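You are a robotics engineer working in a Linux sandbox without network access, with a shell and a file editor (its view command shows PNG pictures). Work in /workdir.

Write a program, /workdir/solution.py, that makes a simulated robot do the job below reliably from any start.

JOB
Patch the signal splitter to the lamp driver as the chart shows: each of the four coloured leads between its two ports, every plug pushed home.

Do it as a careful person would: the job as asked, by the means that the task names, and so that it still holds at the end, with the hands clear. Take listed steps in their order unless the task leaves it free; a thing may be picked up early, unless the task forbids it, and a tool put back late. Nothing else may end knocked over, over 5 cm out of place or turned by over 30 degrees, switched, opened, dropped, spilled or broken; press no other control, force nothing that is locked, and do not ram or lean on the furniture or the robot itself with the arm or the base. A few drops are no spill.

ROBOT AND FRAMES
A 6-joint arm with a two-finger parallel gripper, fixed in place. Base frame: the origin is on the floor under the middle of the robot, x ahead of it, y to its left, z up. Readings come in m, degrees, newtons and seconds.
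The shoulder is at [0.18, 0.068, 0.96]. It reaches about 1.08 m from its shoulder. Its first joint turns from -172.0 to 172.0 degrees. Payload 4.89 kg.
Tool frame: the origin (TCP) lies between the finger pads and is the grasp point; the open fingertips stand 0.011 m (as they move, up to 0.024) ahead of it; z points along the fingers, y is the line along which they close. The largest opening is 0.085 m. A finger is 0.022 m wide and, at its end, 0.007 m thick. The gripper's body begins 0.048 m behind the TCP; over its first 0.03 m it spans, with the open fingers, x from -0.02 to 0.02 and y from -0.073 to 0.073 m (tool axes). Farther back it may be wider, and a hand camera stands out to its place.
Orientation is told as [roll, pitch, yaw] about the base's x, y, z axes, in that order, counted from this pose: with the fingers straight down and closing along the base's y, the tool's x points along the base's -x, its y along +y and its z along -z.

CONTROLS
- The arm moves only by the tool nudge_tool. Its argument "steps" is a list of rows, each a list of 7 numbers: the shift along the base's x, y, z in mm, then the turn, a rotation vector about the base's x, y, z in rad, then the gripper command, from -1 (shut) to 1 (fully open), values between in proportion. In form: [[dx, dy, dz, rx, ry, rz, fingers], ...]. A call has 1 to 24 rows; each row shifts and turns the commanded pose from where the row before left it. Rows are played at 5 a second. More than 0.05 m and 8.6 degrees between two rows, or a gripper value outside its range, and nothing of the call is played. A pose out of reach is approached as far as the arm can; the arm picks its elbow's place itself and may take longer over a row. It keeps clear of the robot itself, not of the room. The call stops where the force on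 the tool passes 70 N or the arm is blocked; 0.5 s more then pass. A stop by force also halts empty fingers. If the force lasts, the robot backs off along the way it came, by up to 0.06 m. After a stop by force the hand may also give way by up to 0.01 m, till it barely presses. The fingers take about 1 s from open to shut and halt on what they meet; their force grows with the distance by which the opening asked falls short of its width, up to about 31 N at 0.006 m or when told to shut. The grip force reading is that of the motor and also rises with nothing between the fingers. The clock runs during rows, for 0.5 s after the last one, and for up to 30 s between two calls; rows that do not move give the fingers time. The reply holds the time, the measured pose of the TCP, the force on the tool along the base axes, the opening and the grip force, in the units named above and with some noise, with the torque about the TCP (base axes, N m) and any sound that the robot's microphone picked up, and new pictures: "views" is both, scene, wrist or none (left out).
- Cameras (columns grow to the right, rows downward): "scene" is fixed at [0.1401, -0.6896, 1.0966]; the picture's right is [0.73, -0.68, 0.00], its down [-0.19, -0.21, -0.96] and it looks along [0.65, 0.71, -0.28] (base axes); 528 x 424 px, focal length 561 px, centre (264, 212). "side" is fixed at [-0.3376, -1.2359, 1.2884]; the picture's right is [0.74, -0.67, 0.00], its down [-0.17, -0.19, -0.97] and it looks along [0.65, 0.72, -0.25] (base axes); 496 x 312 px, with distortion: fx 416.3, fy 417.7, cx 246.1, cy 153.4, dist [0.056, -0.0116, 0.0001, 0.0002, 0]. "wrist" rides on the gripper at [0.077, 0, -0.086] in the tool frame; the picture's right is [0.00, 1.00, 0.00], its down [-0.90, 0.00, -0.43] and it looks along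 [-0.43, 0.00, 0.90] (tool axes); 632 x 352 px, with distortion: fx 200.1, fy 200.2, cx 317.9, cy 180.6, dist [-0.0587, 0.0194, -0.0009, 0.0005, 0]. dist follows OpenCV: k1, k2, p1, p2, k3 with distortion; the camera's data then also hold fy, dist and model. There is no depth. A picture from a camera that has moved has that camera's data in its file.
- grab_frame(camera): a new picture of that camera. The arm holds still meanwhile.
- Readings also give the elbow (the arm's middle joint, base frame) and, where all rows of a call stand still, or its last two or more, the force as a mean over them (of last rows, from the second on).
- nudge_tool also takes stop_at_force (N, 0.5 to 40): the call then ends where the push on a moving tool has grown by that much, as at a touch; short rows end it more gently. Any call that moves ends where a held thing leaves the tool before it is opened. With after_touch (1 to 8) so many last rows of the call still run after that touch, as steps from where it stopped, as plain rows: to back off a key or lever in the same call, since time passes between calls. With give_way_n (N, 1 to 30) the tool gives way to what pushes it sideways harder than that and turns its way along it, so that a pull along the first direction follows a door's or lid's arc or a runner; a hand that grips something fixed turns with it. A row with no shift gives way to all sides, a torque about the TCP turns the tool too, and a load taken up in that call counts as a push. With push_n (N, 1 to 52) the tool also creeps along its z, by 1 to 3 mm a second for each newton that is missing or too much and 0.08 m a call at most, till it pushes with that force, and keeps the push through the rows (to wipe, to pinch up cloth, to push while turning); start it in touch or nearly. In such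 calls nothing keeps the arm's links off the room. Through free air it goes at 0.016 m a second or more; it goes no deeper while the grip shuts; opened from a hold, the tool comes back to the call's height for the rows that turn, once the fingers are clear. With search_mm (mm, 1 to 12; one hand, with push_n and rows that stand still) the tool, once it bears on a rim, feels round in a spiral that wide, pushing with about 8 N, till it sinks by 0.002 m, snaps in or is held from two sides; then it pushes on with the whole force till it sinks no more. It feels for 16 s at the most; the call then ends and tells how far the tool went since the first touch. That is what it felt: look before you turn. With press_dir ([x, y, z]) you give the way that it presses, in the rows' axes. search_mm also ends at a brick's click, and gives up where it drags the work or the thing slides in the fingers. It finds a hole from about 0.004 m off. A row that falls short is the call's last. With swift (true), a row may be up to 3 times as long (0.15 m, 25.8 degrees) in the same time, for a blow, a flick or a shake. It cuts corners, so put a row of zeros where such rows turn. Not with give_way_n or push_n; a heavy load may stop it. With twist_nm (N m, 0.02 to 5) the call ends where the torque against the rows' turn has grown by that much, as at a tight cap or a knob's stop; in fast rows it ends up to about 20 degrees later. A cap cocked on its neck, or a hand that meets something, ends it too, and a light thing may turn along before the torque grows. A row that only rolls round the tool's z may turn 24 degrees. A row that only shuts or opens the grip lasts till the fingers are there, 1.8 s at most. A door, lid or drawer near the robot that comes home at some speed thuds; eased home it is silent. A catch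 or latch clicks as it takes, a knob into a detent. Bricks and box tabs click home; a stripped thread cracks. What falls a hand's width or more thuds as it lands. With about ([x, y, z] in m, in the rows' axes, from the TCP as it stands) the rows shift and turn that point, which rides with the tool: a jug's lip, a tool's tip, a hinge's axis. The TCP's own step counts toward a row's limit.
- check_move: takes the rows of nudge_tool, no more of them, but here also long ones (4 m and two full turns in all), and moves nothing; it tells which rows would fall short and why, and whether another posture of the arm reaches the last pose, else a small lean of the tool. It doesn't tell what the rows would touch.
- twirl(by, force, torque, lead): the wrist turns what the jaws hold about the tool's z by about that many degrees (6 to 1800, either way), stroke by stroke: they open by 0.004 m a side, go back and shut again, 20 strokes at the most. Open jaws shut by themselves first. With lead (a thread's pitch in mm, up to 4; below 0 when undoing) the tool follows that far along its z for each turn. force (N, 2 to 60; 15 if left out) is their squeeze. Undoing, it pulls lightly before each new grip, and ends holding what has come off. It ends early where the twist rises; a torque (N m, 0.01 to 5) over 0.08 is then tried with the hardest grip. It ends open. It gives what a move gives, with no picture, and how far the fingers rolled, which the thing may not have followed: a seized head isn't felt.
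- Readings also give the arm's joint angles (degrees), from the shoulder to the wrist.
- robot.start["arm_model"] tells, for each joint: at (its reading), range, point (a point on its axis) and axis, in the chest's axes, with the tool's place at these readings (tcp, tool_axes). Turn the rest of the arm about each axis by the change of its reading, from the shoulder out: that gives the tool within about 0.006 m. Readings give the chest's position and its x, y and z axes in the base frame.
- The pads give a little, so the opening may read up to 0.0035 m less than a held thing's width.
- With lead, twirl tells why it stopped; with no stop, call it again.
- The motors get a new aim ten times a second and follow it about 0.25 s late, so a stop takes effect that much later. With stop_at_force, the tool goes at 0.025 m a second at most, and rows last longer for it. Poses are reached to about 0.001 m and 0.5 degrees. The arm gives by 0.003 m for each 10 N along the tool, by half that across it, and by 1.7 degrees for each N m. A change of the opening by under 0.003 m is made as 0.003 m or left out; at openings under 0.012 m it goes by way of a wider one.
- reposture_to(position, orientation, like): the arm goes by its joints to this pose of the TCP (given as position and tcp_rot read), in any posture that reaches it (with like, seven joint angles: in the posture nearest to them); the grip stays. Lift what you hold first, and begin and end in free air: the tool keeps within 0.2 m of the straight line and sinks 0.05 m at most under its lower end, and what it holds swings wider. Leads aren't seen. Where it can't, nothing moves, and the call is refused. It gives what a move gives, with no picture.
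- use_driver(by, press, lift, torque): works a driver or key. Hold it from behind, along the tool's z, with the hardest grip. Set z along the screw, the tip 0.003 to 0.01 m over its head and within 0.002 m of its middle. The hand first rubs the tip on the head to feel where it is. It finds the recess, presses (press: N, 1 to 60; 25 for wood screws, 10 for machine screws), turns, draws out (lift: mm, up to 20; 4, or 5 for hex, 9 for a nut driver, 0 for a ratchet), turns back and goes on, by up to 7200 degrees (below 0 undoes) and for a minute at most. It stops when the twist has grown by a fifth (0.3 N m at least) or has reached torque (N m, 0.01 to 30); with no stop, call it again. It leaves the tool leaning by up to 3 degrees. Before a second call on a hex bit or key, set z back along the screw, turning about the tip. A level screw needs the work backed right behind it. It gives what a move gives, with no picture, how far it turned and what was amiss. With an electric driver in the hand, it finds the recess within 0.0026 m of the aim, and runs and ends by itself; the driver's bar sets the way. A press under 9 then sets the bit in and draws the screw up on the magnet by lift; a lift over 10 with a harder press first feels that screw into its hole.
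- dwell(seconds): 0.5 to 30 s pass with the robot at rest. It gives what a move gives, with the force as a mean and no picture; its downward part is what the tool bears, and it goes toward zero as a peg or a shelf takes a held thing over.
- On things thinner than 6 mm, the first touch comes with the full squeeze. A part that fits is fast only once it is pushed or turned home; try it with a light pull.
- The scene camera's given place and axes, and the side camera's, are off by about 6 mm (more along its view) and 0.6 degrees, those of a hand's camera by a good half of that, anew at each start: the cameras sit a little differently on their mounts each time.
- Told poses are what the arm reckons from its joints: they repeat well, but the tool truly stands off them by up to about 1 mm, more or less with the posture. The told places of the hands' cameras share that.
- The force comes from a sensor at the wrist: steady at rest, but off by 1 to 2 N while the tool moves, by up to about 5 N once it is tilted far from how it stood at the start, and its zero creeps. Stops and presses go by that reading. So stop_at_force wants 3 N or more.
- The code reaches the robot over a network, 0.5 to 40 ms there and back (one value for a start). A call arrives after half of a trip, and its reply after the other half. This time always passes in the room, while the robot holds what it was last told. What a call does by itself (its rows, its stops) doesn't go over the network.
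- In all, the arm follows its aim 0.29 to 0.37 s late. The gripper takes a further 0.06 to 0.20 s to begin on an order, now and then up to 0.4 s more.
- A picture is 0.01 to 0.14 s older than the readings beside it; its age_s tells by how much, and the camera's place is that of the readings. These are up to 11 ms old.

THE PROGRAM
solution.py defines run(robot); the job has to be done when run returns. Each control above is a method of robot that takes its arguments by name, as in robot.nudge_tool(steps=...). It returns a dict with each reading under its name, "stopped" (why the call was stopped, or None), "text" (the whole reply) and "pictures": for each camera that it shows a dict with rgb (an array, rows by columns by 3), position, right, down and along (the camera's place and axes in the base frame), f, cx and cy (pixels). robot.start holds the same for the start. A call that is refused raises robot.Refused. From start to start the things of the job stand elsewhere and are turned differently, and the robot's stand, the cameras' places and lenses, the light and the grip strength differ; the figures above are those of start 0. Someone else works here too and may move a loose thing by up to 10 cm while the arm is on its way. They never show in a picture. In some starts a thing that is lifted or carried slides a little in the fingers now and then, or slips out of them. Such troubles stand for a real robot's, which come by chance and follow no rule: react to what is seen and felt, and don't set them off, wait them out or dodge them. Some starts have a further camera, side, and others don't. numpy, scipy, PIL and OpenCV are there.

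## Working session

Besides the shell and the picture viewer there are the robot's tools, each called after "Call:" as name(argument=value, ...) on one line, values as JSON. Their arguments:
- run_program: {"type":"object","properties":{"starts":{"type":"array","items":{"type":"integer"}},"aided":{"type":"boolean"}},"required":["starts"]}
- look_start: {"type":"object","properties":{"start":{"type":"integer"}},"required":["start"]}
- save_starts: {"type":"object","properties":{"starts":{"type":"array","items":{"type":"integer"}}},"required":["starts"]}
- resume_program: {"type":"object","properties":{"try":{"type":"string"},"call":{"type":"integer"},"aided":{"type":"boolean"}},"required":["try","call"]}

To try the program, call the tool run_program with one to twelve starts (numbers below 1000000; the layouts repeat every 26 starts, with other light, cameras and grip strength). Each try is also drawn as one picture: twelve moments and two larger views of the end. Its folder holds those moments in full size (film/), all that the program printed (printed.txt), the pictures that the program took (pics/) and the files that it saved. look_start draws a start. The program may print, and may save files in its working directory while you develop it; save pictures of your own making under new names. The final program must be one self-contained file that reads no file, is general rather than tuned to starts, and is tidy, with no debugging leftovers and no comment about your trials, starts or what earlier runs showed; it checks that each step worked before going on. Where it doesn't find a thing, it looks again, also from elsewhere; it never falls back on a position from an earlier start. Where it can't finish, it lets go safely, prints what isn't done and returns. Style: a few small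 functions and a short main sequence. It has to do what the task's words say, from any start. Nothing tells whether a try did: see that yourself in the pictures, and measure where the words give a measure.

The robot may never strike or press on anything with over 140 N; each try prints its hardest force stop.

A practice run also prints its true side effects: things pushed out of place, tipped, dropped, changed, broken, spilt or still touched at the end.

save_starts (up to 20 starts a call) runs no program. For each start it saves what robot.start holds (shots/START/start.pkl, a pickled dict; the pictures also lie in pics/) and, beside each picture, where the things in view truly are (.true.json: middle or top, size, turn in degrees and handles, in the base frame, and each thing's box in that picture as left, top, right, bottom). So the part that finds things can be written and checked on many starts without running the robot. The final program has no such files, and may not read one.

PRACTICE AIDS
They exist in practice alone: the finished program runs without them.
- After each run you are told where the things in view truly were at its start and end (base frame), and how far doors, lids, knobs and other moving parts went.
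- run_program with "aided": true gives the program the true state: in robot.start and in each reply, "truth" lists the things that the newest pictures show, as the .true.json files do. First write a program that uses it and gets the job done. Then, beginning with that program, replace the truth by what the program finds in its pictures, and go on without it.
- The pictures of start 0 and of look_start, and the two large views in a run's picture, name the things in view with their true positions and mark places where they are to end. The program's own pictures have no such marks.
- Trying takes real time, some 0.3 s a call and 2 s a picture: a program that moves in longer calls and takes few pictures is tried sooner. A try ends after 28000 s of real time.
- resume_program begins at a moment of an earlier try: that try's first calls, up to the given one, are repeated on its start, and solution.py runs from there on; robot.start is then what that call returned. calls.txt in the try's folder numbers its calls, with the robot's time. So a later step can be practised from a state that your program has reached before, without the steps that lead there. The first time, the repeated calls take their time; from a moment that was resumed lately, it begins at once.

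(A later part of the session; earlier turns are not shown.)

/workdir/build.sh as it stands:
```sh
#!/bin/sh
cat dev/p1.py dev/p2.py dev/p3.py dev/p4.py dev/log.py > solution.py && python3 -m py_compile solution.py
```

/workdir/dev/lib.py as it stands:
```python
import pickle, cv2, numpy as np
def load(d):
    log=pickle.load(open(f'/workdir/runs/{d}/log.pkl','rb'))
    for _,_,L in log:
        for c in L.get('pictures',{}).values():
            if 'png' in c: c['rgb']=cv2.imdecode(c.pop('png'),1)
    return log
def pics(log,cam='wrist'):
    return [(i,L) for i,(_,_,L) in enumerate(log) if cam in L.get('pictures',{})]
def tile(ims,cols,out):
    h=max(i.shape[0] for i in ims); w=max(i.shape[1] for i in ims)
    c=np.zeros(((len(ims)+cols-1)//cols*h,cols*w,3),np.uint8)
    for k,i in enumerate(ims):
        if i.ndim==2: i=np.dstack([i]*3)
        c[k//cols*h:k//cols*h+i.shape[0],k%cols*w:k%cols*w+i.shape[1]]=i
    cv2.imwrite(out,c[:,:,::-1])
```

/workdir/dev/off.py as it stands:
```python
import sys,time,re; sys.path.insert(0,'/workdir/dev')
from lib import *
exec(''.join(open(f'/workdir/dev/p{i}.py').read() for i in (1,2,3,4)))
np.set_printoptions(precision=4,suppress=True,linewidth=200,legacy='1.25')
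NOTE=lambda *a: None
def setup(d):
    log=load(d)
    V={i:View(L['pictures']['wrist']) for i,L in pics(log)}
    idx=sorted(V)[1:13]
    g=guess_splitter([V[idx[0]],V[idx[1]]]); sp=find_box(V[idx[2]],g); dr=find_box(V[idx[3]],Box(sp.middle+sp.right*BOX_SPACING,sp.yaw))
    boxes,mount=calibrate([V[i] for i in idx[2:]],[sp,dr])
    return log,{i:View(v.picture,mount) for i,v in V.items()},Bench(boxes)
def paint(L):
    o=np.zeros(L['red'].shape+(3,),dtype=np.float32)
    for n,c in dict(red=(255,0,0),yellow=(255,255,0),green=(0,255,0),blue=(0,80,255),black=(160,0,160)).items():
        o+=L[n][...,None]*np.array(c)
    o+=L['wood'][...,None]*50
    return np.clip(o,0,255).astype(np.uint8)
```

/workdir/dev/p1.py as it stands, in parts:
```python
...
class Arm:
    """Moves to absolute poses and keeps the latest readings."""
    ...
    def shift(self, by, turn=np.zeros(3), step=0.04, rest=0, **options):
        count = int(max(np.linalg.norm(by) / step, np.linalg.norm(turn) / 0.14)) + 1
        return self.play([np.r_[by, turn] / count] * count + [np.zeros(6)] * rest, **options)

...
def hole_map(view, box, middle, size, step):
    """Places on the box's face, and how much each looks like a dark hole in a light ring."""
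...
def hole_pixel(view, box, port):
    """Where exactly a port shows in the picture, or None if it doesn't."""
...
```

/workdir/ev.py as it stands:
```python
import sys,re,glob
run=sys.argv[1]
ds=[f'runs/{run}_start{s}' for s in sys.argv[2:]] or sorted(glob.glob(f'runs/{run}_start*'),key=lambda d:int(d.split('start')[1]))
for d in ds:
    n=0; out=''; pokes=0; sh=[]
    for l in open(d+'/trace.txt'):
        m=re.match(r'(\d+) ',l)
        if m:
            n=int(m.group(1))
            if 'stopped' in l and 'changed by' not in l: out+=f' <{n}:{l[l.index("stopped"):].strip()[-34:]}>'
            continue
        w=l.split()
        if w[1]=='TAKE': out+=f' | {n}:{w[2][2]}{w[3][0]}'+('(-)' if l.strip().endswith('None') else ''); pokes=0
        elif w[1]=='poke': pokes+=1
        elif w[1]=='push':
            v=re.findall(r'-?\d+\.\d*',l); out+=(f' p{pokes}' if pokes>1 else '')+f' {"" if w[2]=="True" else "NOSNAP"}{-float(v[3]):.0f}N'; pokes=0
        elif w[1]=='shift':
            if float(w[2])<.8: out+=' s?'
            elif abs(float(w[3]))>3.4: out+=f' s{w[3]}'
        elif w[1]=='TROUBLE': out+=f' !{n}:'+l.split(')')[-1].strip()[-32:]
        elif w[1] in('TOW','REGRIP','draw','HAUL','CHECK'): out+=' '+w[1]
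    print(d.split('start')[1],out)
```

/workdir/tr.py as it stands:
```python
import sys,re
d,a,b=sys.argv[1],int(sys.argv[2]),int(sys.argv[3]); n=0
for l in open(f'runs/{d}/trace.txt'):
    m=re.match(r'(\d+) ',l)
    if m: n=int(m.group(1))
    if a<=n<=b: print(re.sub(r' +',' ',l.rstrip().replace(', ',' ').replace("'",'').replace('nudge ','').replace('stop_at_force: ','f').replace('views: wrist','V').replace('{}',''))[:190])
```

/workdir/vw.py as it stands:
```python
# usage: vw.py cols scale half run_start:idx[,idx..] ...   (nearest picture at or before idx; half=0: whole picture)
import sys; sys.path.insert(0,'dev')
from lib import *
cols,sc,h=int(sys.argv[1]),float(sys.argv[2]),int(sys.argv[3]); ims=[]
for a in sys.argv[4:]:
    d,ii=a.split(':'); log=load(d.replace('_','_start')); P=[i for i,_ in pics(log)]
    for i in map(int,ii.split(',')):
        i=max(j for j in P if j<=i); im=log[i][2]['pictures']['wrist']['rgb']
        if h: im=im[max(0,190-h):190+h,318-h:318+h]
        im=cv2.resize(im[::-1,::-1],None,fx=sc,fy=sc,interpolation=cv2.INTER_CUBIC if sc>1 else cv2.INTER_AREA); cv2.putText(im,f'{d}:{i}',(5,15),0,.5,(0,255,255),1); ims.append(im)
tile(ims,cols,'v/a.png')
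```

View /workdir/runs/011_start6/film.png

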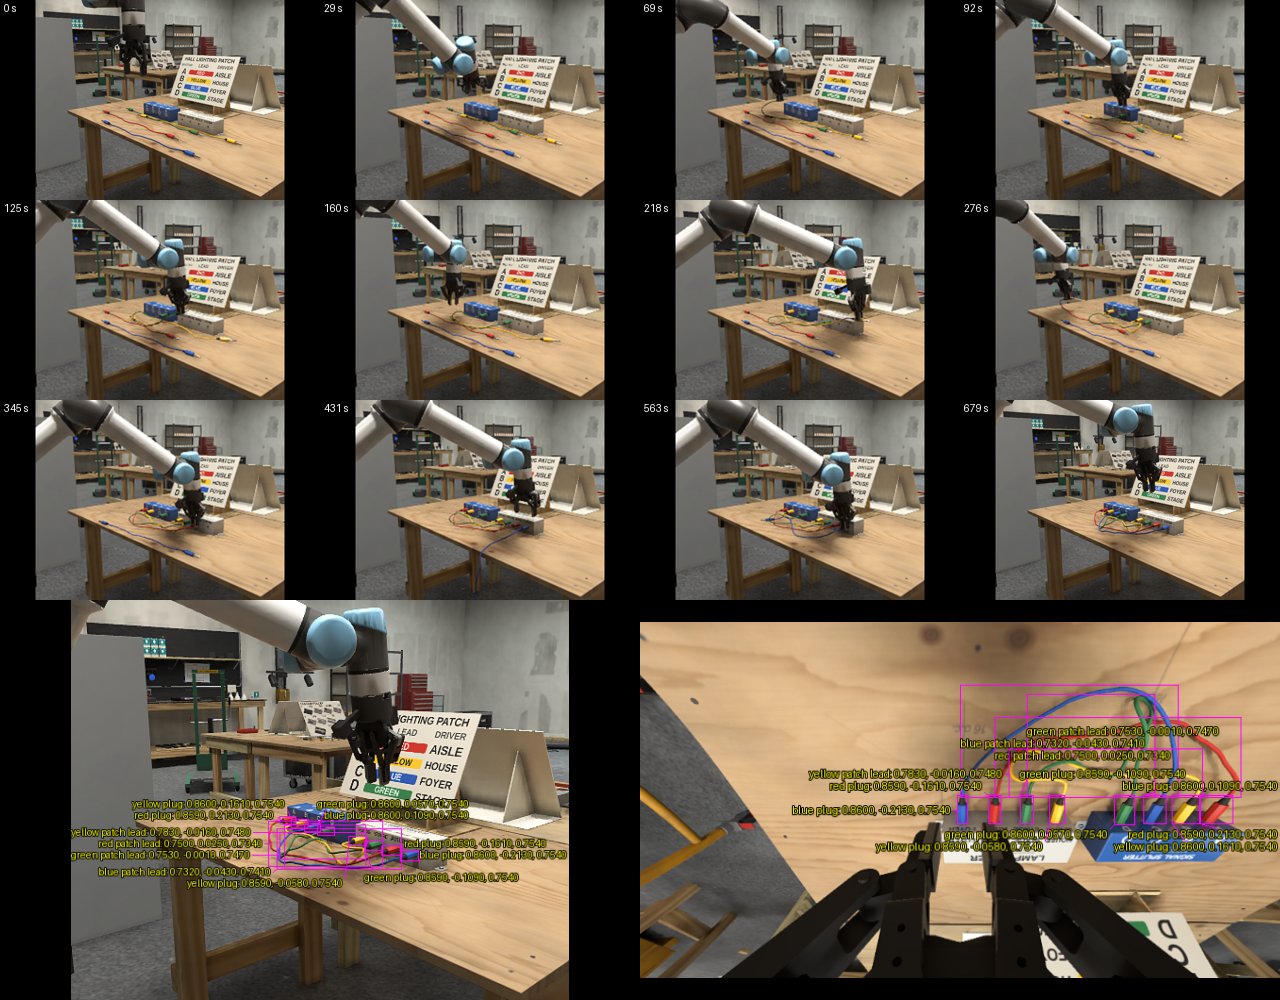

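```bash
cd /workdir; ./build.sh
```

```text
(no output)
```

Call:
run_program(starts=[13,14,15,16,17,18,19,20,21,22,23,24], aided=true)

```text
start 13: the program ran to its end; ended at 504 s after 197 calls; force stops 0; side effects: none; picture: runs/012_start13/film.png
truly, at the start (base frame, m): blue patch lead middle [0.569, -0.064, 0.723]; blue plug middle [0.569, 0.211, 0.728], turned 0.0 degrees; blue plug middle [0.568, -0.339, 0.728], turned 180.0 degrees; red patch lead middle [0.626, -0.017, 0.723]; red plug middle [0.622, 0.258, 0.728], turned 1.0 degrees; red plug middle [0.626, -0.292, 0.728], turned 178.0 degrees; green patch lead middle [0.721, -0.044, 0.723]; green plug middle [0.697, 0.226, 0.728], turned 10.0 degrees; green plug middle [0.654, -0.3, 0.728], turned 149.0 degrees; yellow patch lead middle [0.791, -0.142, 0.723]; yellow plug middle [0.784, 0.133, 0.728], turned 1.0 degrees; yellow plug middle [0.797, -0.417, 0.728], turned -179.0 degrees
truly, at the end (base frame, m): blue patch lead middle [0.683, -0.153, 0.74]; blue plug middle [0.81, 0.009, 0.754], turned -90.0 degrees; blue plug middle [0.81, -0.313, 0.754], turned -90.0 degrees; red patch lead middle [0.699, -0.076, 0.742]; red plug middle [0.81, 0.113, 0.754], turned -89.0 degrees; red plug middle [0.81, -0.261, 0.754], turned -91.0 degrees; green patch lead middle [0.67, -0.096, 0.734]; green plug middle [0.809, -0.043, 0.754], turned -90.0 degrees; green plug middle [0.81, -0.209, 0.754], turned -90.0 degrees; yellow patch lead middle [0.668, -0.055, 0.734]; yellow plug middle [0.81, 0.061, 0.754], turned -90.0 degrees; yellow plug middle [0.81, -0.157, 0.754], turned -90.0 degrees
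All four leads are patched.

start 14: the program ran to its end; ended at 534 s after 202 calls; force stops 0; side effects: none; picture: runs/012_start14/film.png
truly, at the start (base frame, m): blue patch lead middle [0.597, -0.057, 0.724]; blue plug middle [0.657, 0.211, 0.728], turned -12.0 degrees; blue plug middle [0.541, -0.326, 0.728], turned 171.0 degrees; red patch lead middle [0.578, -0.139, 0.723]; red plug middle [0.553, 0.13, 0.728], turned -4.0 degrees; red plug middle [0.606, -0.408, 0.728], turned 177.0 degrees; green patch lead middle [0.642, -0.233, 0.723]; green plug middle [0.632, 0.041, 0.728], turned 2.0 degrees; green plug middle [0.654, -0.508, 0.728], turned -178.0 degrees; yellow patch lead middle [0.722, -0.209, 0.723]; yellow plug middle [0.751, 0.065, 0.728], turned -6.0 degrees; yellow plug middle [0.693, -0.482, 0.728], turned 174.0 degrees
truly, at the end (base frame, m): blue patch lead middle [0.64, -0.199, 0.738]; blue plug middle [0.76, -0.041, 0.754], turned -90.0 degrees; blue plug middle [0.76, -0.363, 0.754], turned -90.0 degrees; red patch lead middle [0.65, -0.133, 0.734]; red plug middle [0.759, 0.063, 0.754], turned -90.0 degrees; red plug middle [0.76, -0.311, 0.754], turned -90.0 degrees; green patch lead middle [0.695, -0.188, 0.753]; green plug middle [0.759, -0.093, 0.754], turned -90.0 degrees; green plug middle [0.759, -0.259, 0.754], turned 90.0 degrees; yellow patch lead middle [0.647, -0.145, 0.737]; yellow plug middle [0.76, 0.011, 0.754], turned -90.0 degrees; yellow plug middle [0.759, -0.207, 0.754], turned -90.0 degrees
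All four leads are patched.

start 15: the program ran to its end; ended at 619 s after 212 calls; force stops 0; side effects: none; picture: runs/012_start15/film.png
truly, at the start (base frame, m): blue patch lead middle [0.647, -0.04, 0.723]; blue plug middle [0.655, 0.234, 0.728], turned -2.0 degrees; blue plug middle [0.638, -0.315, 0.728], turned 178.0 degrees; red patch lead middle [0.72, 0.024, 0.723]; red plug middle [0.761, 0.296, 0.728], turned -9.0 degrees; red plug middle [0.679, -0.248, 0.728], turned 171.0 degrees; green patch lead middle [0.856, -0.182, 0.723]; green plug middle [0.853, 0.093, 0.728], turned 1.0 degrees; green plug middle [0.863, -0.457, 0.728], turned -179.0 degrees; yellow patch lead middle [0.818, -0.017, 0.723]; yellow plug middle [0.811, 0.258, 0.728], turned 1.0 degrees; yellow plug middle [0.824, -0.292, 0.728], turned -179.0 degrees
truly, at the end (base frame, m): blue patch lead middle [0.732, -0.101, 0.74]; blue plug middle [0.859, 0.059, 0.754], turned -90.0 degrees; blue plug middle [0.86, -0.263, 0.754], turned -90.0 degrees; red patch lead middle [0.751, -0.026, 0.734]; red plug middle [0.86, 0.163, 0.754], turned -90.0 degrees; red plug middle [0.859, -0.211, 0.754], turned -91.0 degrees; green patch lead middle [0.724, -0.059, 0.74]; green plug middle [0.859, 0.007, 0.754], turned -91.0 degrees; green plug middle [0.859, -0.159, 0.754], turned -90.0 degrees; yellow patch lead middle [0.723, -0.016, 0.735]; yellow plug middle [0.86, 0.111, 0.754], turned -90.0 degrees; yellow plug middle [0.86, -0.107, 0.754], turned -90.0 degrees
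Trying again: there is no room to take the green lead.
Trying again: there is no room to take the green lead.
Trying again: there is no room to take the green lead.
Trying again: the fingers did not close on the right thing.
Trying again: there is no room to take the green lead.
All four leads are patched.

start 16: the program ran to its end; ended at 532 s after 206 calls; force stops 0; side effects: none; picture: runs/012_start16/film.png
truly, at the start (base frame, m): blue patch lead middle [0.593, -0.133, 0.723]; blue plug middle [0.58, 0.142, 0.728], turned 3.0 degrees; blue plug middle [0.606, -0.407, 0.728], turned -177.0 degrees; red patch lead middle [0.643, 0.032, 0.724]; red plug middle [0.649, 0.307, 0.728], turned 0.0 degrees; red plug middle [0.641, -0.241, 0.728], turned -174.0 degrees; green patch lead middle [0.646, 0.0, 0.723]; green plug middle [0.596, 0.267, 0.728], turned 4.0 degrees; green plug middle [0.691, -0.267, 0.728], turned 178.0 degrees; yellow patch lead middle [0.795, -0.012, 0.723]; yellow plug middle [0.828, 0.26, 0.728], turned -13.0 degrees; yellow plug middle [0.782, -0.287, 0.728], turned 177.0 degrees
truly, at the end (base frame, m): blue patch lead middle [0.682, -0.153, 0.74]; blue plug middle [0.81, 0.009, 0.754], turned -90.0 degrees; blue plug middle [0.809, -0.313, 0.754], turned -90.0 degrees; red patch lead middle [0.696, -0.075, 0.734]; red plug middle [0.809, 0.113, 0.754], turned -90.0 degrees; red plug middle [0.81, -0.261, 0.754], turned -90.0 degrees; green patch lead middle [0.695, -0.098, 0.736]; green plug middle [0.81, -0.043, 0.754], turned -91.0 degrees; green plug middle [0.809, -0.209, 0.754], turned -90.0 degrees; yellow patch lead middle [0.67, -0.07, 0.735]; yellow plug middle [0.809, 0.061, 0.754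], turned -90.0 degrees; yellow plug middle [0.809, -0.157, 0.754], turned -89.0 degrees; patch chart middle [1.068, -0.141, 0.877], turned -95.0 degrees
All four leads are patched.

start 17: the program ran to its end; ended at 519 s after 188 calls; force stops 0; side effects: none; picture: runs/012_start17/film.png
truly, at the start (base frame, m): blue patch lead middle [0.691, -0.087, 0.723]; blue plug middle [0.701, 0.187, 0.728], turned -2.0 degrees; blue plug middle [0.68, -0.362, 0.728], turned 178.0 degrees; red patch lead middle [0.75, 0.076, 0.724]; red plug middle [0.815, 0.34, 0.728], turned -20.0 degrees; red plug middle [0.729, -0.196, 0.728], turned 174.0 degrees; green patch lead middle [0.894, -0.11, 0.723]; green plug middle [0.901, 0.165, 0.728], turned -2.0 degrees; green plug middle [0.888, -0.385, 0.728], turned 178.0 degrees; yellow patch lead middle [0.802, 0.084, 0.723]; yellow plug middle [0.745, 0.352, 0.728], turned 0.0 degrees; yellow plug middle [0.864, -0.182, 0.728], turned -168.0 degrees
truly, at the end (base frame, m): blue patch lead middle [0.783, -0.051, 0.736]; blue plug middle [0.909, 0.109, 0.754], turned -90.0 degrees; blue plug middle [0.909, -0.213, 0.754], turned -90.0 degrees; red patch lead middle [0.799, 0.024, 0.737]; red plug middle [0.909, 0.213, 0.754], turned 90.0 degrees; red plug middle [0.909, -0.161, 0.754], turned 89.0 degrees; green patch lead middle [0.767, 0.003, 0.736]; green plug middle [0.909, 0.057, 0.754], turned -90.0 degrees; green plug middle [0.909, -0.109, 0.754], turned -90.0 degrees; yellow patch lead middle [0.776, 0.034, 0.734]; yellow plug middle [0.909, 0.161, 0.754], turned -90.0 degrees; yellow plug middle [0.909, -0.057, 0.754], turned -90.0 degrees
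All four leads are patched.

start 18: the program ran to its end; ended at 583 s after 215 calls; force stops 0; side effects: none; picture: runs/012_start18/film.png
truly, at the start (base frame, m): blue patch lead middle [0.546, 0.028, 0.723]; blue plug middle [0.553, 0.303, 0.728], turned -2.0 degrees; blue plug middle [0.539, -0.247, 0.728], turned 178.0 degrees; red patch lead middle [0.676, -0.117, 0.724]; red plug middle [0.61, 0.15, 0.728], turned 12.0 degrees; red plug middle [0.744, -0.384, 0.728], turned -166.0 degrees; green patch lead middle [0.634, -0.043, 0.723]; green plug middle [0.663, 0.23, 0.728], turned -5.0 degrees; green plug middle [0.606, -0.317, 0.728], turned 174.0 degrees; yellow patch lead middle [0.722, 0.106, 0.723]; yellow plug middle [0.733, 0.38, 0.728], turned -2.0 degrees; yellow plug middle [0.711, -0.169, 0.728], turned 178.0 degrees
truly, at the end (base frame, m): blue patch lead middle [0.632, -0.052, 0.739]; blue plug middle [0.76, 0.109, 0.754], turned -90.0 degrees; blue plug middle [0.759, -0.213, 0.754], turned -90.0 degrees; red patch lead middle [0.651, 0.022, 0.736]; red plug middle [0.76, 0.213, 0.754], turned -90.0 degrees; red plug middle [0.759, -0.161, 0.754], turned -90.0 degrees; green patch lead middle [0.613, -0.024, 0.734]; green plug middle [0.76, 0.057, 0.754], turned -90.0 degrees; green plug middle [0.759, -0.109, 0.754], turned -90.0 degrees; yellow patch lead middle [0.617, 0.053, 0.733]; yellow plug middle [0.759, 0.161, 0.754], turned -90.0 degrees; yellow plug middle [0.76, -0.057, 0.754], turned -90.0 degrees
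Trying again: the yellow cord is no longer free where it was.
All four leads are patched.

start 19: the program ran to its end; ended at 537 s after 198 calls; force stops 0; side effects: none; picture: runs/012_start19/film.png
truly, at the start (base frame, m): blue patch lead middle [0.565, -0.055, 0.723]; blue plug middle [0.529, 0.218, 0.728], turned 7.0 degrees; blue plug middle [0.602, -0.327, 0.728], turned -173.0 degrees; red patch lead middle [0.558, 0.181, 0.723]; red plug middle [0.529, 0.455, 0.728], turned 6.0 degrees; red plug middle [0.597, -0.091, 0.728], turned -169.0 degrees; green patch lead middle [0.755, -0.066, 0.723]; green plug middle [0.752, 0.209, 0.728], turned 1.0 degrees; green plug middle [0.758, -0.341, 0.728], turned -179.0 degrees; yellow patch lead middle [0.67, 0.074, 0.723]; yellow plug middle [0.66, 0.349, 0.728], turned 2.0 degrees; yellow plug middle [0.679, -0.201, 0.728], turned -178.0 degrees
truly, at the end (base frame, m): blue patch lead middle [0.632, -0.001, 0.741]; blue plug middle [0.759, 0.159, 0.754], turned -90.0 degrees; blue plug middle [0.76, -0.163, 0.754], turned -90.0 degrees; red patch lead middle [0.649, 0.074, 0.742]; red plug middle [0.76, 0.263, 0.754], turned -90.0 degrees; red plug middle [0.76, -0.111, 0.754], turned -90.0 degrees; green patch lead middle [0.619, 0.03, 0.735]; green plug middle [0.759, 0.107, 0.754], turned -92.0 degrees; green plug middle [0.759, -0.059, 0.754], turned -90.0 degrees; yellow patch lead middle [0.62, 0.082, 0.734]; yellow plug middle [0.76, 0.211, 0.754], turned -90.0 degrees; yellow plug middle [0.759, -0.007, 0.754], turned -90.0 degrees
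All four leads are patched.

start 20: the program ran to its end; ended at 541 s after 197 calls; force stops 0; side effects: none; picture: runs/012_start20/film.png
truly, at the start (base frame, m): blue patch lead middle [0.581, -0.109, 0.723]; blue plug middle [0.568, 0.165, 0.728], turned 3.0 degrees; blue plug middle [0.594, -0.384, 0.728], turned -177.0 degrees; red patch lead middle [0.766, 0.033, 0.723]; red plug middle [0.75, 0.302, 0.728], turned -6.0 degrees; red plug middle [0.783, -0.237, 0.728], turned 175.0 degrees; green patch lead middle [0.724, -0.2, 0.723]; green plug middle [0.677, 0.071, 0.728], turned 10.0 degrees; green plug middle [0.771, -0.471, 0.728], turned -170.0 degrees; yellow patch lead middle [0.758, 0.01, 0.726]; yellow plug middle [0.809, 0.276, 0.728], turned 2.0 degrees; yellow plug middle [0.72, -0.259, 0.728], turned -177.0 degrees
truly, at the end (base frame, m): blue patch lead middle [0.683, -0.152, 0.737]; blue plug middle [0.81, 0.009, 0.754], turned -90.0 degrees; blue plug middle [0.81, -0.313, 0.754], turned -90.0 degrees; red patch lead middle [0.704, -0.068, 0.738]; red plug middle [0.809, 0.113, 0.754], turned -89.0 degrees; red plug middle [0.81, -0.261, 0.754], turned -91.0 degrees; green patch lead middle [0.694, -0.077, 0.737]; green plug middle [0.809, -0.043, 0.754], turned -91.0 degrees; green plug middle [0.808, -0.209, 0.754], turned -90.0 degrees; yellow patch lead middle [0.669, -0.04, 0.736]; yellow plug middle [0.809, 0.061, 0.754], turned -89.0 degrees; yellow plug middle [0.81, -0.157, 0.754], turned -90.0 degrees
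All four leads are patched.

start 21: the program ran to its end; ended at 523 s after 197 calls; force stops 0; side effects: none; picture: runs/012_start21/film.png
truly, at the start (base frame, m): blue patch lead middle [0.684, 0.097, 0.723]; blue plug middle [0.679, 0.372, 0.728], turned 1.0 degrees; blue plug middle [0.69, -0.178, 0.728], turned -179.0 degrees; red patch lead middle [0.873, 0.183, 0.723]; red plug middle [0.866, 0.458, 0.728], turned 1.0 degrees; red plug middle [0.881, -0.092, 0.728], turned -179.0 degrees; green patch lead middle [0.751, 0.107, 0.723]; green plug middle [0.732, 0.381, 0.728], turned 4.0 degrees; green plug middle [0.77, -0.167, 0.728], turned -176.0 degrees; yellow patch lead middle [0.816, 0.098, 0.723]; yellow plug middle [0.806, 0.373, 0.728], turned 2.0 degrees; yellow plug middle [0.826, -0.176, 0.728], turned -178.0 degrees
truly, at the end (base frame, m): blue patch lead middle [0.783, -0.003, 0.739]; blue plug middle [0.91, 0.159, 0.754], turned -90.0 degrees; blue plug middle [0.91, -0.163, 0.754], turned -90.0 degrees; red patch lead middle [0.801, 0.074, 0.734]; red plug middle [0.909, 0.263, 0.754], turned -90.0 degrees; red plug middle [0.91, -0.111, 0.754], turned -91.0 degrees; green patch lead middle [0.762, 0.034, 0.734]; green plug middle [0.909, 0.107, 0.754], turned -90.0 degrees; green plug middle [0.909, -0.059, 0.754], turned -90.0 degrees; yellow patch lead middle [0.767, 0.108, 0.736]; yellow plug middle [0.909, 0.211, 0.754], turned -90.0 degrees; yellow plug middle [0.909, -0.007, 0.754], turned -90.0 degrees; patch chart middle [1.162, 0.038, 0.877], turned -98.0 degrees
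All four leads are patched.

start 22: the program ran to its end; ended at 500 s after 201 calls; force stops 0; side effects: none; picture: runs/012_start22/film.png
truly, at the start (base frame, m): blue patch lead middle [0.616, -0.082, 0.723]; blue plug middle [0.624, 0.193, 0.728], turned -2.0 degrees; blue plug middle [0.607, -0.357, 0.728], turned 178.0 degrees; red patch lead middle [0.593, 0.066, 0.723]; red plug middle [0.594, 0.341, 0.728], turned 0.0 degrees; red plug middle [0.593, -0.209, 0.728], turned 180.0 degrees; green patch lead middle [0.65, 0.062, 0.723]; green plug middle [0.664, 0.336, 0.728], turned -3.0 degrees; green plug middle [0.635, -0.213, 0.728], turned 177.0 degrees; yellow patch lead middle [0.728, 0.19, 0.723]; yellow plug middle [0.75, 0.464, 0.728], turned -5.0 degrees; yellow plug middle [0.706, -0.084, 0.728], turned 175.0 degrees; patch chart middle [1.0, 0.098, 0.877], turned -76.0 degrees
truly, at the end (base frame, m): blue patch lead middle [0.635, 0.003, 0.736]; blue plug middle [0.76, 0.159, 0.754], turned -91.0 degrees; blue plug middle [0.759, -0.163, 0.754], turned -90.0 degrees; red patch lead middle [0.645, 0.073, 0.74]; red plug middle [0.76, 0.263, 0.754], turned -90.0 degrees; red plug middle [0.759, -0.111, 0.754], turned -90.0 degrees; green patch lead middle [0.659, 0.066, 0.741]; green plug middle [0.759, 0.107, 0.754], turned -89.0 degrees; green plug middle [0.76, -0.059, 0.754], turned -90.0 degrees; yellow patch lead middle [0.63, 0.086, 0.741]; yellow plug middle [0.76, 0.211, 0.754], turned -90.0 degrees; yellow plug middle [0.759, -0.007, 0.754], turned 89.0 degrees
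All four leads are patched.

start 23: the program ran to its end; ended at 532 s after 213 calls; force stops 0; side effects: none; picture: runs/012_start23/film.png
truly, at the start (base frame, m): blue patch lead middle [0.63, -0.043, 0.723]; blue plug middle [0.613, 0.231, 0.728], turned -2.0 degrees; blue plug middle [0.648, -0.317, 0.728], turned -177.0 degrees; red patch lead middle [0.637, 0.098, 0.724]; red plug middle [0.639, 0.373, 0.728], turned 1.0 degrees; red plug middle [0.628, -0.176, 0.728], turned 179.0 degrees; green patch lead middle [0.71, 0.128, 0.723]; green plug middle [0.704, 0.403, 0.728], turned 1.0 degrees; green plug middle [0.716, -0.147, 0.728], turned -179.0 degrees; yellow patch lead middle [0.78, 0.065, 0.723]; yellow plug middle [0.781, 0.34, 0.728], turned 0.0 degrees; yellow plug middle [0.78, -0.21, 0.728], turned 180.0 degrees
truly, at the end (base frame, m): blue patch lead middle [0.683, -0.001, 0.74]; blue plug middle [0.81, 0.159, 0.754], turned -90.0 degrees; blue plug middle [0.81, -0.163, 0.754], turned -90.0 degrees; red patch lead middle [0.699, 0.074, 0.742]; red plug middle [0.81, 0.263, 0.754], turned -90.0 degrees; red plug middle [0.81, -0.111, 0.754], turned -90.0 degrees; green patch lead middle [0.67, 0.055, 0.734]; green plug middle [0.809, 0.107, 0.754], turned -90.0 degrees; green plug middle [0.808, -0.059, 0.754], turned -90.0 degrees; yellow patch lead middle [0.668, 0.093, 0.734]; yellow plug middle [0.809, 0.211, 0.754], turned -90.0 degrees; yellow plug middle [0.809, -0.007, 0.754], turned -90.0 degrees
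All four leads are patched.

start 24: the program ran to its end; ended at 852 s after 265 calls; force stops 0; side effects: none; picture: runs/012_start24/film.png
truly, at the start (base frame, m): blue patch lead middle [0.558, 0.012, 0.723]; blue plug middle [0.552, 0.287, 0.728], turned 1.0 degrees; blue plug middle [0.564, -0.263, 0.728], turned -179.0 degrees; red patch lead middle [0.599, 0.002, 0.723]; red plug middle [0.594, 0.277, 0.728], turned 1.0 degrees; red plug middle [0.6, -0.273, 0.728], turned 178.0 degrees; green patch lead middle [0.719, -0.126, 0.724]; green plug middle [0.76, 0.143, 0.728], turned -10.0 degrees; green plug middle [0.658, -0.389, 0.728], turned 156.0 degrees; yellow patch lead middle [0.719, 0.034, 0.724]; yellow plug middle [0.762, 0.303, 0.728], turned -9.0 degrees; yellow plug middle [0.631, -0.221, 0.728], turned 148.0 degrees
truly, at the end (base frame, m): blue patch lead middle [0.633, -0.102, 0.736]; blue plug middle [0.759, 0.059, 0.754], turned -90.0 degrees; blue plug middle [0.76, -0.263, 0.754], turned -90.0 degrees; red patch lead middle [0.649, -0.027, 0.734]; red plug middle [0.759, 0.163, 0.754], turned -90.0 degrees; red plug middle [0.758, -0.211, 0.754], turned -90.0 degrees; green patch lead middle [0.625, -0.104, 0.739]; green plug middle [0.76, 0.007, 0.754], turned -90.0 degrees; green plug middle [0.759, -0.159, 0.754], turned -90.0 degrees; yellow patch lead middle [0.623, 0.024, 0.741]; yellow plug middle [0.759, 0.111, 0.754], turned -89.0 degrees; yellow plug middle [0.76, -0.107, 0.754], turned -90.0 degrees
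Trying again: there is no room to take the green lead.
Trying again: there is no room to take the green lead.
Trying again: there is no room to take the yellow lead.
Trying again: the yellow cord is no longer free where it was.
Trying again: there is no room to take the green lead.
Trying again: there is no room to take the yellow lead.
Trying again: the yellow cord is no longer free where it was.
Trying again: there is no room to take the yellow lead.
All four leads are patched.
```

```bash
cd /workdir; python3 ev.py 012; cat > dev/g3.py <<'E'
import sys,re,glob,pickle,numpy as np
from collections import Counter
tot=Counter()
for d in sorted(glob.glob(f'/workdir/runs/{sys.argv[1]}_start*')):
    log=pickle.load(open(d+'/log.pkl','rb'))
    last={}
    hist={}
    for i,(_,k,L) in enumerate(log):
        for t in L.get('truth',[]) if L.get('pictures') else []:
            if 'plug' in t['name'] and abs(t['centre'][2]-.754)<.0015:
                hist.setdefault((t['name'][0],round(t['centre'][1],2)),[]).append((i,t['centre'][0]))
    face=round((max(v[-1][1] for v in hist.values())+.01)/.01)*.01
    for k,v in hist.items():
        xs=[round((x-face)*1000) for _,x in v if x-face>-.02]
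        if xs:
            tot[xs[-1]]+=1
            if xs[-1]<=-12 or len(set(xs))>1: print(d[-7:],k,[(i,round((x-face)*1000)) for n,(i,x) in enumerate(v) if n==0 or v[n-1][1]!=x])
print(tot)
E
python3 dev/g3.py 012
```

```text
13  | 16:y1 16N | 37:y0 s-3.5 18N | 57:g1 16N | 76:g0 16N | 97:r1 26N | 119:r0 p3 9N | 144:b1 17N | 164:b0 p3 20N CHECK
14  | 16:y1 12N | 37:y0(-) TOW | 49:y0 p3 14N | 76:g1 9N | 97:g0 draw 13N | 117:b1 18N | 138:b0 14N | 157:r0 11N | 176:r1 18N CHECK s?
15  | 16:g1 16N | 37:g0(-) !37:s no room to take the green lead | 40:y0 16N | 60:y1(-) TOW | 73:g0(-) !73:s no room to take the green lead | 76:g0(-) !76:s no room to take the green lead | 79:y1 !83:did not close on the right thing | 87:y1 12N | 106:g0 !106:s no room to take the green lead | 109:g0 12N | 128:r1 15N | 147:r0 s-3.7 13N | 166:b1 11N | 186:b0 16N CHECK
16  | 16:y0 19N | 37:y1(-) TOW | 49:y1 18N | 68:r1 23N | 89:r0 24N | 112:g0 26N | 137:g1 23N | 161:b1 9N | 180:b0 11N CHECK
17  | 16:g1 16N | 37:g0(-) TOW | 49:g0 9N | 67:y1 15N | 85:y0 9N | 104:r0 s-3.5 15N | 123:r1 12N | 141:b0 16N | 161:b1 13N CHECK
18  | 16:y0 9N | 35:y1(-) !37:d is no longer free where it was | 40:y1(-) TOW | 53:y1 16N | 73:r1 16N | 93:r0(-) TOW | 105:r0 draw s-4.0 18N | 126:g1 22N | 148:g0 11N | 168:b1 13N | 188:b0 18N CHECK
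19  | 16:g1 20N | 39:g0(-) TOW | 51:g0 14N | 70:y0 s-3.7 16N | 90:y1 22N | 111:r1 draw 14N | 132:r0 s-3.7 12N | 152:b0 13N | 172:b1 15N CHECK
20  | 16:y0 15N | 36:y1 12N | 56:r0 10N | 75:r1(-) TOW | 89:r1 16N | 110:g1 10N | 129:g0 s-3.7 20N | 150:b1 17N | 171:b0 13N CHECK
21  | 16:r0 22N | 38:r1(-) TOW | 50:r1 18N | 71:y0 25N | 94:y1 15N | 114:g0 11N | 134:g1 10N | 152:b1 12N | 171:b0 s-3.7 18N CHECK
22  | 16:y0 14N | 36:y1 15N | 55:g0 12N | 75:g1 p6 25N | 114:b1 15N | 134:b0 draw s-4.0 15N | 154:r0 16N | 173:r1 27N CHECK
23  | 16:y0 13N | 35:y1(-) TOW | 47:y1 9N | 65:g1 12N | 83:g0 8N | 103:r0 26N | 125:r1 draw NOSNAP26N s-10.2 REGRIP 22N | 165:b0 11N | 185:b1 s-3.7 21N CHECK
24  | 16:g1 9N | 35:g0(-) !35:s no room to take the green lead | 38:g0(-) !38:s no room to take the green lead | 41:y0 10N | 59:y1(-) !59: no room to take the yellow lead | 62:y1(-) !64:d is no longer free where it was | 67:g0(-) !67:s no room to take the green lead | 70:y1(-) !70: no room to take the yellow lead | 73:y1(-) !75:d is no longer free where it was | 78:r0 26N | 99:r1 20N | 119:b1 12N | 139:b0 12N | 158:y1(-) !158: no room to take the yellow lead HAUL | 186:g0(-) TOW | 199:g0 draw 13N | 220:y0 9N | 237:y1 23N CHECK
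start20 ('g', -0.21) [(118, -59), (126, -12)]
start23 ('g', -0.06) [(72, -59), (80, -12)]
start24 ('r', -0.21) [(106, -58), (116, -12)]
Counter({-11: 49, -10: 44, -12: 3})
```

```bash
cd /workdir; python3 vw.py 3 0.85 0 012_15:37,73,82 012_24:35,59,64 012_18:37 012_23:135 012_14:196; python3 tr.py 012_start15 79 84; python3 tr.py 012_start23 125 145; grep -B1 -A0 "shift" runs/012_start14/trace.txt | tail -24 | cut -c1-60 | grep -B1 "shift 0"
```

```text
79 10 [ -52.8 264.7 -141.5] g1.00 {V} -> 272.8 [0.7738 -0.0637 0.8419] [0.1 -7.8 -59.9] [-0.2 0.6 0.5] [-0.07 -0.05 -0.04] 0.0853 0.0
 # TAKE (yellow 1) Spot(score=0.9581813812255859 place=array([ 0.7677 -0.0515 0.7279]) yaw=295.0) (2.5109508943557737 0)
80 6 [ -6.5 13.1 -17. ] g-0.39 -> 275.9 [0.767 -0.0514 0.8246] [0.2 0.1 -65.1] [0.6 0.2 0.2] [0.0 0.1 -0.01] 0.026 0.1
81 15 [ 0.3 0.8 -74.9] g-0.39 {f6} -> 280.0 [0.7676 -0.0492 0.7531] [-0.2 -0.2 -65.1] [0.1 0.8 0.9] [-0.04 -0.02 -0.03] 0.0265 0.1 stopped in row 15: the force on the tool changed by as much
82 3 [0. 0. 0.] g-1.00 -> 282.1 [0.7669 -0.0495 0.753] [-0.1 -0.2 -65.1] [0.3 0.4 -0.2] [-0.06 0.06 -0.04] 0.0027 28.6
83 3 [0. 0. 0.] g-0.39 -> 283.7 [0.7669 -0.0495 0.7531] [-0.1 -0.2 -65.1] [0.1 0.6 -0.3] [-0.06 0.03 -0.02] 0.0256 0.0
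 # TROUBLE (yellow 1) the fingers did not close on the right thing
84 4 [ 0. 0. 71.8] g-0.39 -> 285.2 [0.7664 -0.0497 0.8246] [-0.1 -0.2 -65.1] [-0.1 0.5 -0.1] [-0.05 -0.02 -0.03] 0.0256 0.0
125 13 [-154.7 69.1 -141.6] g1.00 {V} -> 344.8 [0.6251 -0.1622 0.8425] [0.0 -8.2 -79.9] [1.2 0.5 -1.2] [-0.06 0.12 -0.03] 0.0851 0.1
 # TAKE (red 1) Spot(score=1.0373610258102417 place=array([ 0.6208 -0.1445 0.7293]) yaw=280.0) (1.7668255281448362 0)
126 6 [ -5.3 23.6 -16.2] g-0.39 -> 347.9 [0.6193 -0.1389 0.8263] [0.0 0.0 -79.9] [0.1 0.1 -0.3] [-0.01 -0.03 0.0] 0.0262 0.0
127 16 [ 0.5 0.3 -75.2] g-0.39 {f6} -> 351.7 [0.6195 -0.1386 0.7506] [0.0 0.0 -80.4] [0.7 -0.1 0.2] [0.03 0.07 0.01] 0.0262 0.1
128 3 [0. 0. 0.] g-1.00 -> 353.3 [0.6195 -0.1386 0.7506] [0.0 0.0 -80.4] [0.6 0.0 0.1] [0.0 0.06 0.01] 0.016 37.2
 # draw out
129 14 [-11.3 64. 3. ] g-1.00 {f9} -> 356.7 [0.6083 -0.074 0.7536] [0.0 0.0 -80.3] [0.2 0.0 -1.1] [-0.01 0.0 0.0] 0.0156 36.6
130 15 [ 0. 0. 72.7] g-1.00 {f9} -> 360.3 [0.6081 -0.0745 0.8265] [0.0 0.0 -80.4] [0.2 0.0 -1.5] [0.0 0.0 0.0] 0.0156 36.6
131 24 [116.7 -0.1 0. ] g-1.00 {f9} -> 365.7 [0.726 -0.0739 0.826] [0.0 0.0 -80.3] [-0.1 -0.1 -0.8] [0.0 -0.02 0.0] 0.0156 36.9
132 5 [24.3 -0. 0. ] g-1.00 {f9} -> 367.3 [0.7499 -0.0741 0.8254] [0.0 0.0 -80.4] [0.7 0.4 -0.2] [-0.07 0.08 0.0] 0.0156 36.9
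133 11 [ -0.8 -38.5 0.9] g-1.00 {f9} -> 370.1 [0.7493 -0.1126 0.8271] [0.1 -0.1 -0.1] [0.3 0.1 -0.8] [0.0 0.02 -0.01] 0.016 37.2
134 13 [ -0.2 0. -51.1] g-1.00 {f9 V} -> 373.3 [0.7492 -0.1127 0.777] [0.1 -0.1 0.3] [0.9 0.2 -0.2] [-0.01 0.09 0.0] 0.016 36.2
 # shift 1.95 -3.2 0.63
135 3 [12.1 0.1 -1. ] g-1.00 -> 374.6 [0.7614 -0.1127 0.7757] [0.1 0.0 0.3] [0.3 0.2 -0.9] [-0.02 0.01 -0.01] 0.0156 36.7
136 12 [22.9 0.1 0.3] g-1.00 {f15} -> 377.6 [0.7799 -0.1124 0.7759] [0.2 0.6 0.4] [-12.9 1.8 1.8] [0.03 0.21 0.04] 0.0156 36.0
 # poke 0.0 0.0 [11.6 0.2 -0.1]
137 4 [14. -0. 0.] g-1.00 -> 379.0 [0.7906 -0.1125 0.7784] [0.3 1.4 0.3] [-27.2 5.0 9.7] [-0.02 0.65 0.04] 0.0152 36.5
138 1 [ 2. -0. 0.] g-1.00 -> 379.8 [0.7922 -0.1126 0.7785] [0.3 1.5 0.3] [-29.0 4.1 10.6] [0.14 0.5 0.04] 0.0152 36.6
139 1 [ 2. -0. 0.] g-1.00 -> 380.6 [0.794 -0.1123 0.7784] [0.3 1.5 0.3] [-28.5 4.7 11.4] [0.06 0.58 0.06] 0.0152 36.8
140 1 [ 2. -0. 0.] g-1.00 -> 381.4 [0.7958 -0.1125 0.7784] [0.4 1.5 0.3] [-28.6 4.7 11.3] [0.06 0.6 0.05] 0.0152 36.7
141 1 [ 2. -0. 0.] g-1.00 -> 382.2 [0.798 -0.1123 0.7786] [0.3 1.5 0.3] [-27.7 3.2 11.2] [0.07 0.63 0.04] 0.0152 36.6
142 1 [ 2. -0. 0.] g-1.00 -> 383.0 [0.7998 -0.1123 0.7786] [0.4 1.5 0.3] [-28.6 4.7 11.5] [0.07 0.55 0.03] 0.0152 36.4
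143 1 [ 2. -0. 0.] g-1.00 -> 383.8 [0.8023 -0.1123 0.7786] [0.3 1.5 0.3] [-27.4 4.1 11.1] [0.04 0.62 0.02] 0.0152 36.9
144 1 [ 2. -0. 0.] g-1.00 -> 384.6 [0.8047 -0.1122 0.7787] [0.3 1.4 0.3] [-25.8 5.2 10.7] [0.04 0.59 0.04] 0.0152 36.8
145 1 [ 2. -0. 0.] g-1.00 -> 385.4 [0.8074 -0.1121 0.7788] [0.4 1.4 0.3] [-25.7 5.7 10.0] [-0.02 0.63 0.03] 0.0152 36.5
 # push False [13.1 0. 0. ] [-25.7 5.7 10.0]
198 nudge 9 [   0.3 -113.5    0.4] g-0.39 {'views': 'wrist'}
   # shift 0.57 0.0 0.33
```

View /workdir/v/a.png

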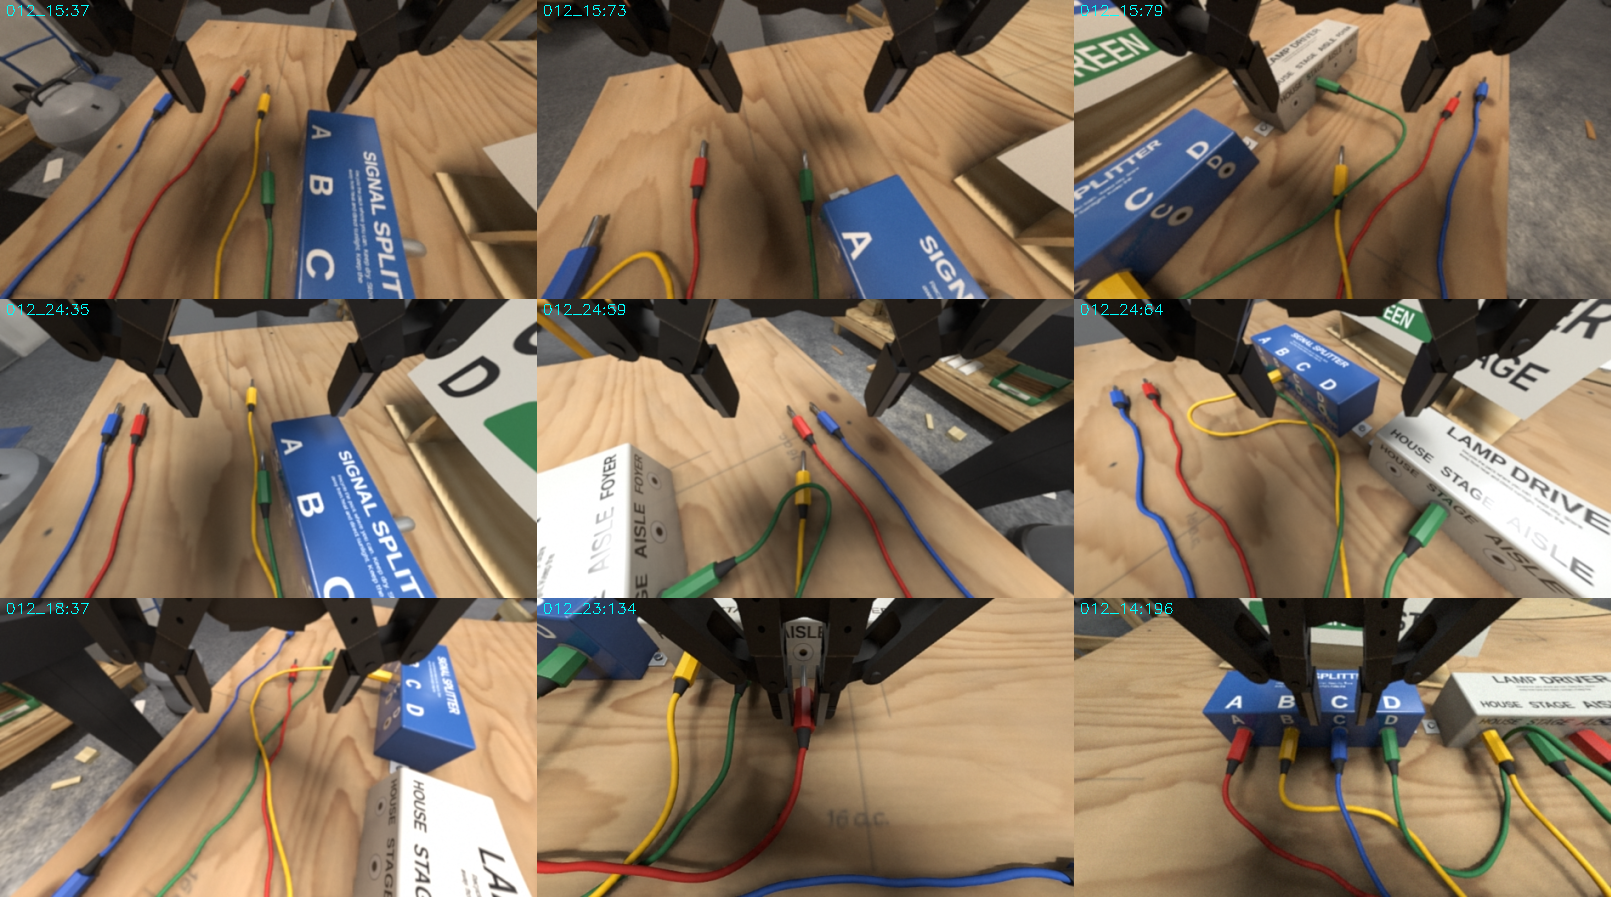

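```bash
cd /workdir; python3 tr.py 012_start23 73 80; cat > dev/g4.py <<'E'
exec(open('/workdir/dev/off.py').read())
log,V,bench=setup('009_start9'); box=bench.boxes[1]
print([hole_pixel(V[143],box,p) for p in box.ports],[hole_map(V[143],box,p,(.03,.03),.0005)[1].max() for p in box.ports])
log,V,bench=setup('012_start14')
for i in range(194,202):
    if i in V: print(i,[[round(float(hole_map(V[i],b,p,(.03,.03),.0005)[1].max()),2) for p in b.ports] for b in bench.boxes])
for i in (35,36,73,74,75,76):
    if i in V: print(i,[[round(float(hole_map(V[i],b,p,(.03,.03),.0005)[1].max()),2) for p in b.ports] for b in bench.boxes])
E
python3 dev/g4.py
cat dev/p1.py > solution.py; cat >> solution.py <<'E'
def run(robot):
    robot.start.setdefault('arm_model', {'point': [[0.06, 0, 0]]})
    arm = Arm(robot); arm.opening = 0.0
    for k in range(6):
        arm.shift(np.array([0.002 * (k > 0), 0, 0]), views='wrist')
        print(arm.reply['position'], arm.reply['ft_force'], [t['centre'] for t in arm.reply['truth'] if t['name'] == 'green plug' and t['centre'][2] > 0.74])
E
```

```text
73 3 [11.4 -0.1 0.5] g-1.00 -> 209.0 [0.7567 -0.0601 0.7743] [0.1 -7.7 0.0] [0.4 0.5 -0.7] [-0.09 0.03 -0.01] 0.016 36.4
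74 12 [23.7 -0.5 -0.3] g-1.00 {f15} -> 212.0 [0.7797 -0.0602 0.7747] [0.2 -7.6 0.0] [-4.2 1.0 0.7] [-0.03 0.0 0.04] 0.016 36.8
 # poke 0.0 0.0 [15.3 0.4 0.7]
75 4 [14. -0. 0.] g-1.00 -> 213.4 [0.7914 -0.0601 0.7748] [0.2 -7.3 0.0] [-13.0 0.9 2.0] [0.01 0.11 0.05] 0.016 36.9
76 1 [ 2. -0. 0.] g-1.00 -> 214.2 [0.7936 -0.0599 0.7748] [0.2 -7.2 0.0] [-12.2 1.2 1.9] [-0.05 0.16 0.03] 0.016 36.9 snap
 # push True [24.4 0. 0. ] [-12.2 1.2 1.9]
77 2 [-3.7 0. 0. ] g-1.00 -> 215.2 [0.7935 -0.0598 0.7745] [0.1 -7.7 0.0] [0.0 0.0 -0.9] [-0.03 0.04 0.0] 0.016 36.7
78 3 [0. 0. 0.] g-0.39 -> 216.8 [0.7935 -0.0598 0.7745] [0.1 -7.7 0.0] [0.4 0.2 -0.4] [-0.06 0.04 0.0] 0.0255 0.1
79 3 [ 0. 0. 51.8] g-0.39 -> 218.0 [0.7928 -0.0605 0.8261] [0.1 -7.7 0.0] [0.6 0.4 -1.1] [-0.06 0.06 0.0] 0.0255 0.1
80 4 [ 3.4 -0.1 0.2] g-0.39 {V} -> 219.4 [0.7969 -0.0602 0.8264] [0.1 -8.4 0.0] [0.7 0.8 -1.1] [-0.14 0.07 -0.01] 0.0255 0.0
 # shift 1.89 -0.2 1.0
[None, array([316.6125, 199.3481]), array([259.1363, 199.6571]), array([203.4557, 199.7855])] [0.41082108, 0.9495421, 0.9629383, 0.9731642]
194 [[0.41, 0.23, 0.48, 0.48], [0.53, 0.27, 0.0, 0.0]]
195 [[0.4, 0.43, 0.27, 0.46], [0.5, 0.54, 0.3, 0.0]]
196 [[0.23, 0.32, 0.51, 0.37], [0.42, 0.53, 0.55, 0.3]]
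197 [[0.27, 0.27, 0.42, 0.36], [0.46, 0.7, 0.59, 0.49]]
198 [[0.4, 0.35, 0.37, 0.3], [0.57, 0.54, 0.6, 0.53]]
199 [[0.0, 0.37, 0.46, 0.45], [0.52, 0.54, 0.52, 0.54]]
200 [[0.0, 0.11, 0.5, 0.44], [0.46, 0.56, 0.6, 0.56]]
201 [[0.0, 0.0, 0.07, 0.42], [0.42, 0.48, 0.56, 0.56]]
35 [[0.47, 0.62, 0.64, 0.51], [0.28, 0.91, 0.89, 0.9]]
36 [[0.79, 0.78, 0.83, 0.78], [0.42, 0.81, 0.82, 0.78]]
73 [[0.95, 0.23, 0.96, 0.96], [0.5, 0.94, 0.29, 0.0]]
74 [[0.38, 0.2, 0.38, 0.31], [0.43, 0.6, 0.52, 0.5]]
75 [[0.45, 0.4, 0.26, 0.44], [0.38, 0.75, 0.71, 0.76]]
76 [[0.0, 0.0, 0.0, 0.0], [0.0, 0.0, 0.0, 0.0]]
```

Call:
resume_program(try="012_start23", call=76, aided=true)

```text
start 23: the program ran to its end; ended at 219 s after 6 calls; force stops 0; side effects: lp green lead b is still touched; picture: runs/013_start23/film.png
truly, at the start (base frame, m): blue patch lead middle [0.63, -0.043, 0.723]; blue plug middle [0.613, 0.231, 0.728], turned -2.0 degrees; blue plug middle [0.648, -0.317, 0.728], turned -177.0 degrees; red patch lead middle [0.637, 0.098, 0.724]; red plug middle [0.639, 0.373, 0.728], turned 1.0 degrees; red plug middle [0.628, -0.176, 0.728], turned 179.0 degrees; green patch lead middle [0.71, 0.128, 0.723]; green plug middle [0.704, 0.403, 0.728], turned 1.0 degrees; green plug middle [0.716, -0.147, 0.728], turned -179.0 degrees; yellow patch lead middle [0.78, 0.065, 0.723]; yellow plug middle [0.781, 0.34, 0.728], turned 0.0 degrees; yellow plug middle [0.78, -0.21, 0.728], turned 180.0 degrees
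truly, at the end (base frame, m): blue patch lead middle [0.62, -0.042, 0.723]; blue plug middle [0.592, 0.23, 0.728], turned -7.0 degrees; blue plug middle [0.647, -0.315, 0.728], turned -178.0 degrees; red patch lead middle [0.616, 0.101, 0.724]; red plug middle [0.639, 0.373, 0.728], turned -12.0 degrees; red plug middle [0.629, -0.172, 0.728], turned -180.0 degrees; green patch lead middle [0.691, 0.123, 0.729]; green plug middle [0.705, 0.39, 0.728], turned -3.0 degrees; green plug middle [0.81, -0.059, 0.754], turned -90.0 degrees; yellow patch lead middle [0.665, 0.106, 0.737]; yellow plug middle [0.809, 0.211, 0.754], turned -90.0 degrees; yellow plug middle [0.809, -0.007, 0.754], turned -90.0 degrees; patch chart middle [1.078, 0.086, 0.877], turned -102.0 degrees
[0.7934, -0.0599, 0.7748] [-12.2, 1.0, 1.9] [[0.808, -0.059, 0.754]]
[0.7951, -0.06, 0.7749] [-13.7, 1.0, 2.9] [[0.81, -0.059, 0.754]]
[0.7952, -0.06, 0.7749] [-18.5, 0.8, 3.7] [[0.81, -0.059, 0.754]]
[0.7955, -0.06, 0.7747] [-24.3, -0.3, 4.9] [[0.81, -0.059, 0.754]]
[0.7958, -0.06, 0.7748] [-30.6, 1.9, 5.8] [[0.81, -0.059, 0.754]]
[0.7973, -0.0599, 0.7743] [-31.8, 1.0, 6.0] [[0.81, -0.059, 0.754]]
```

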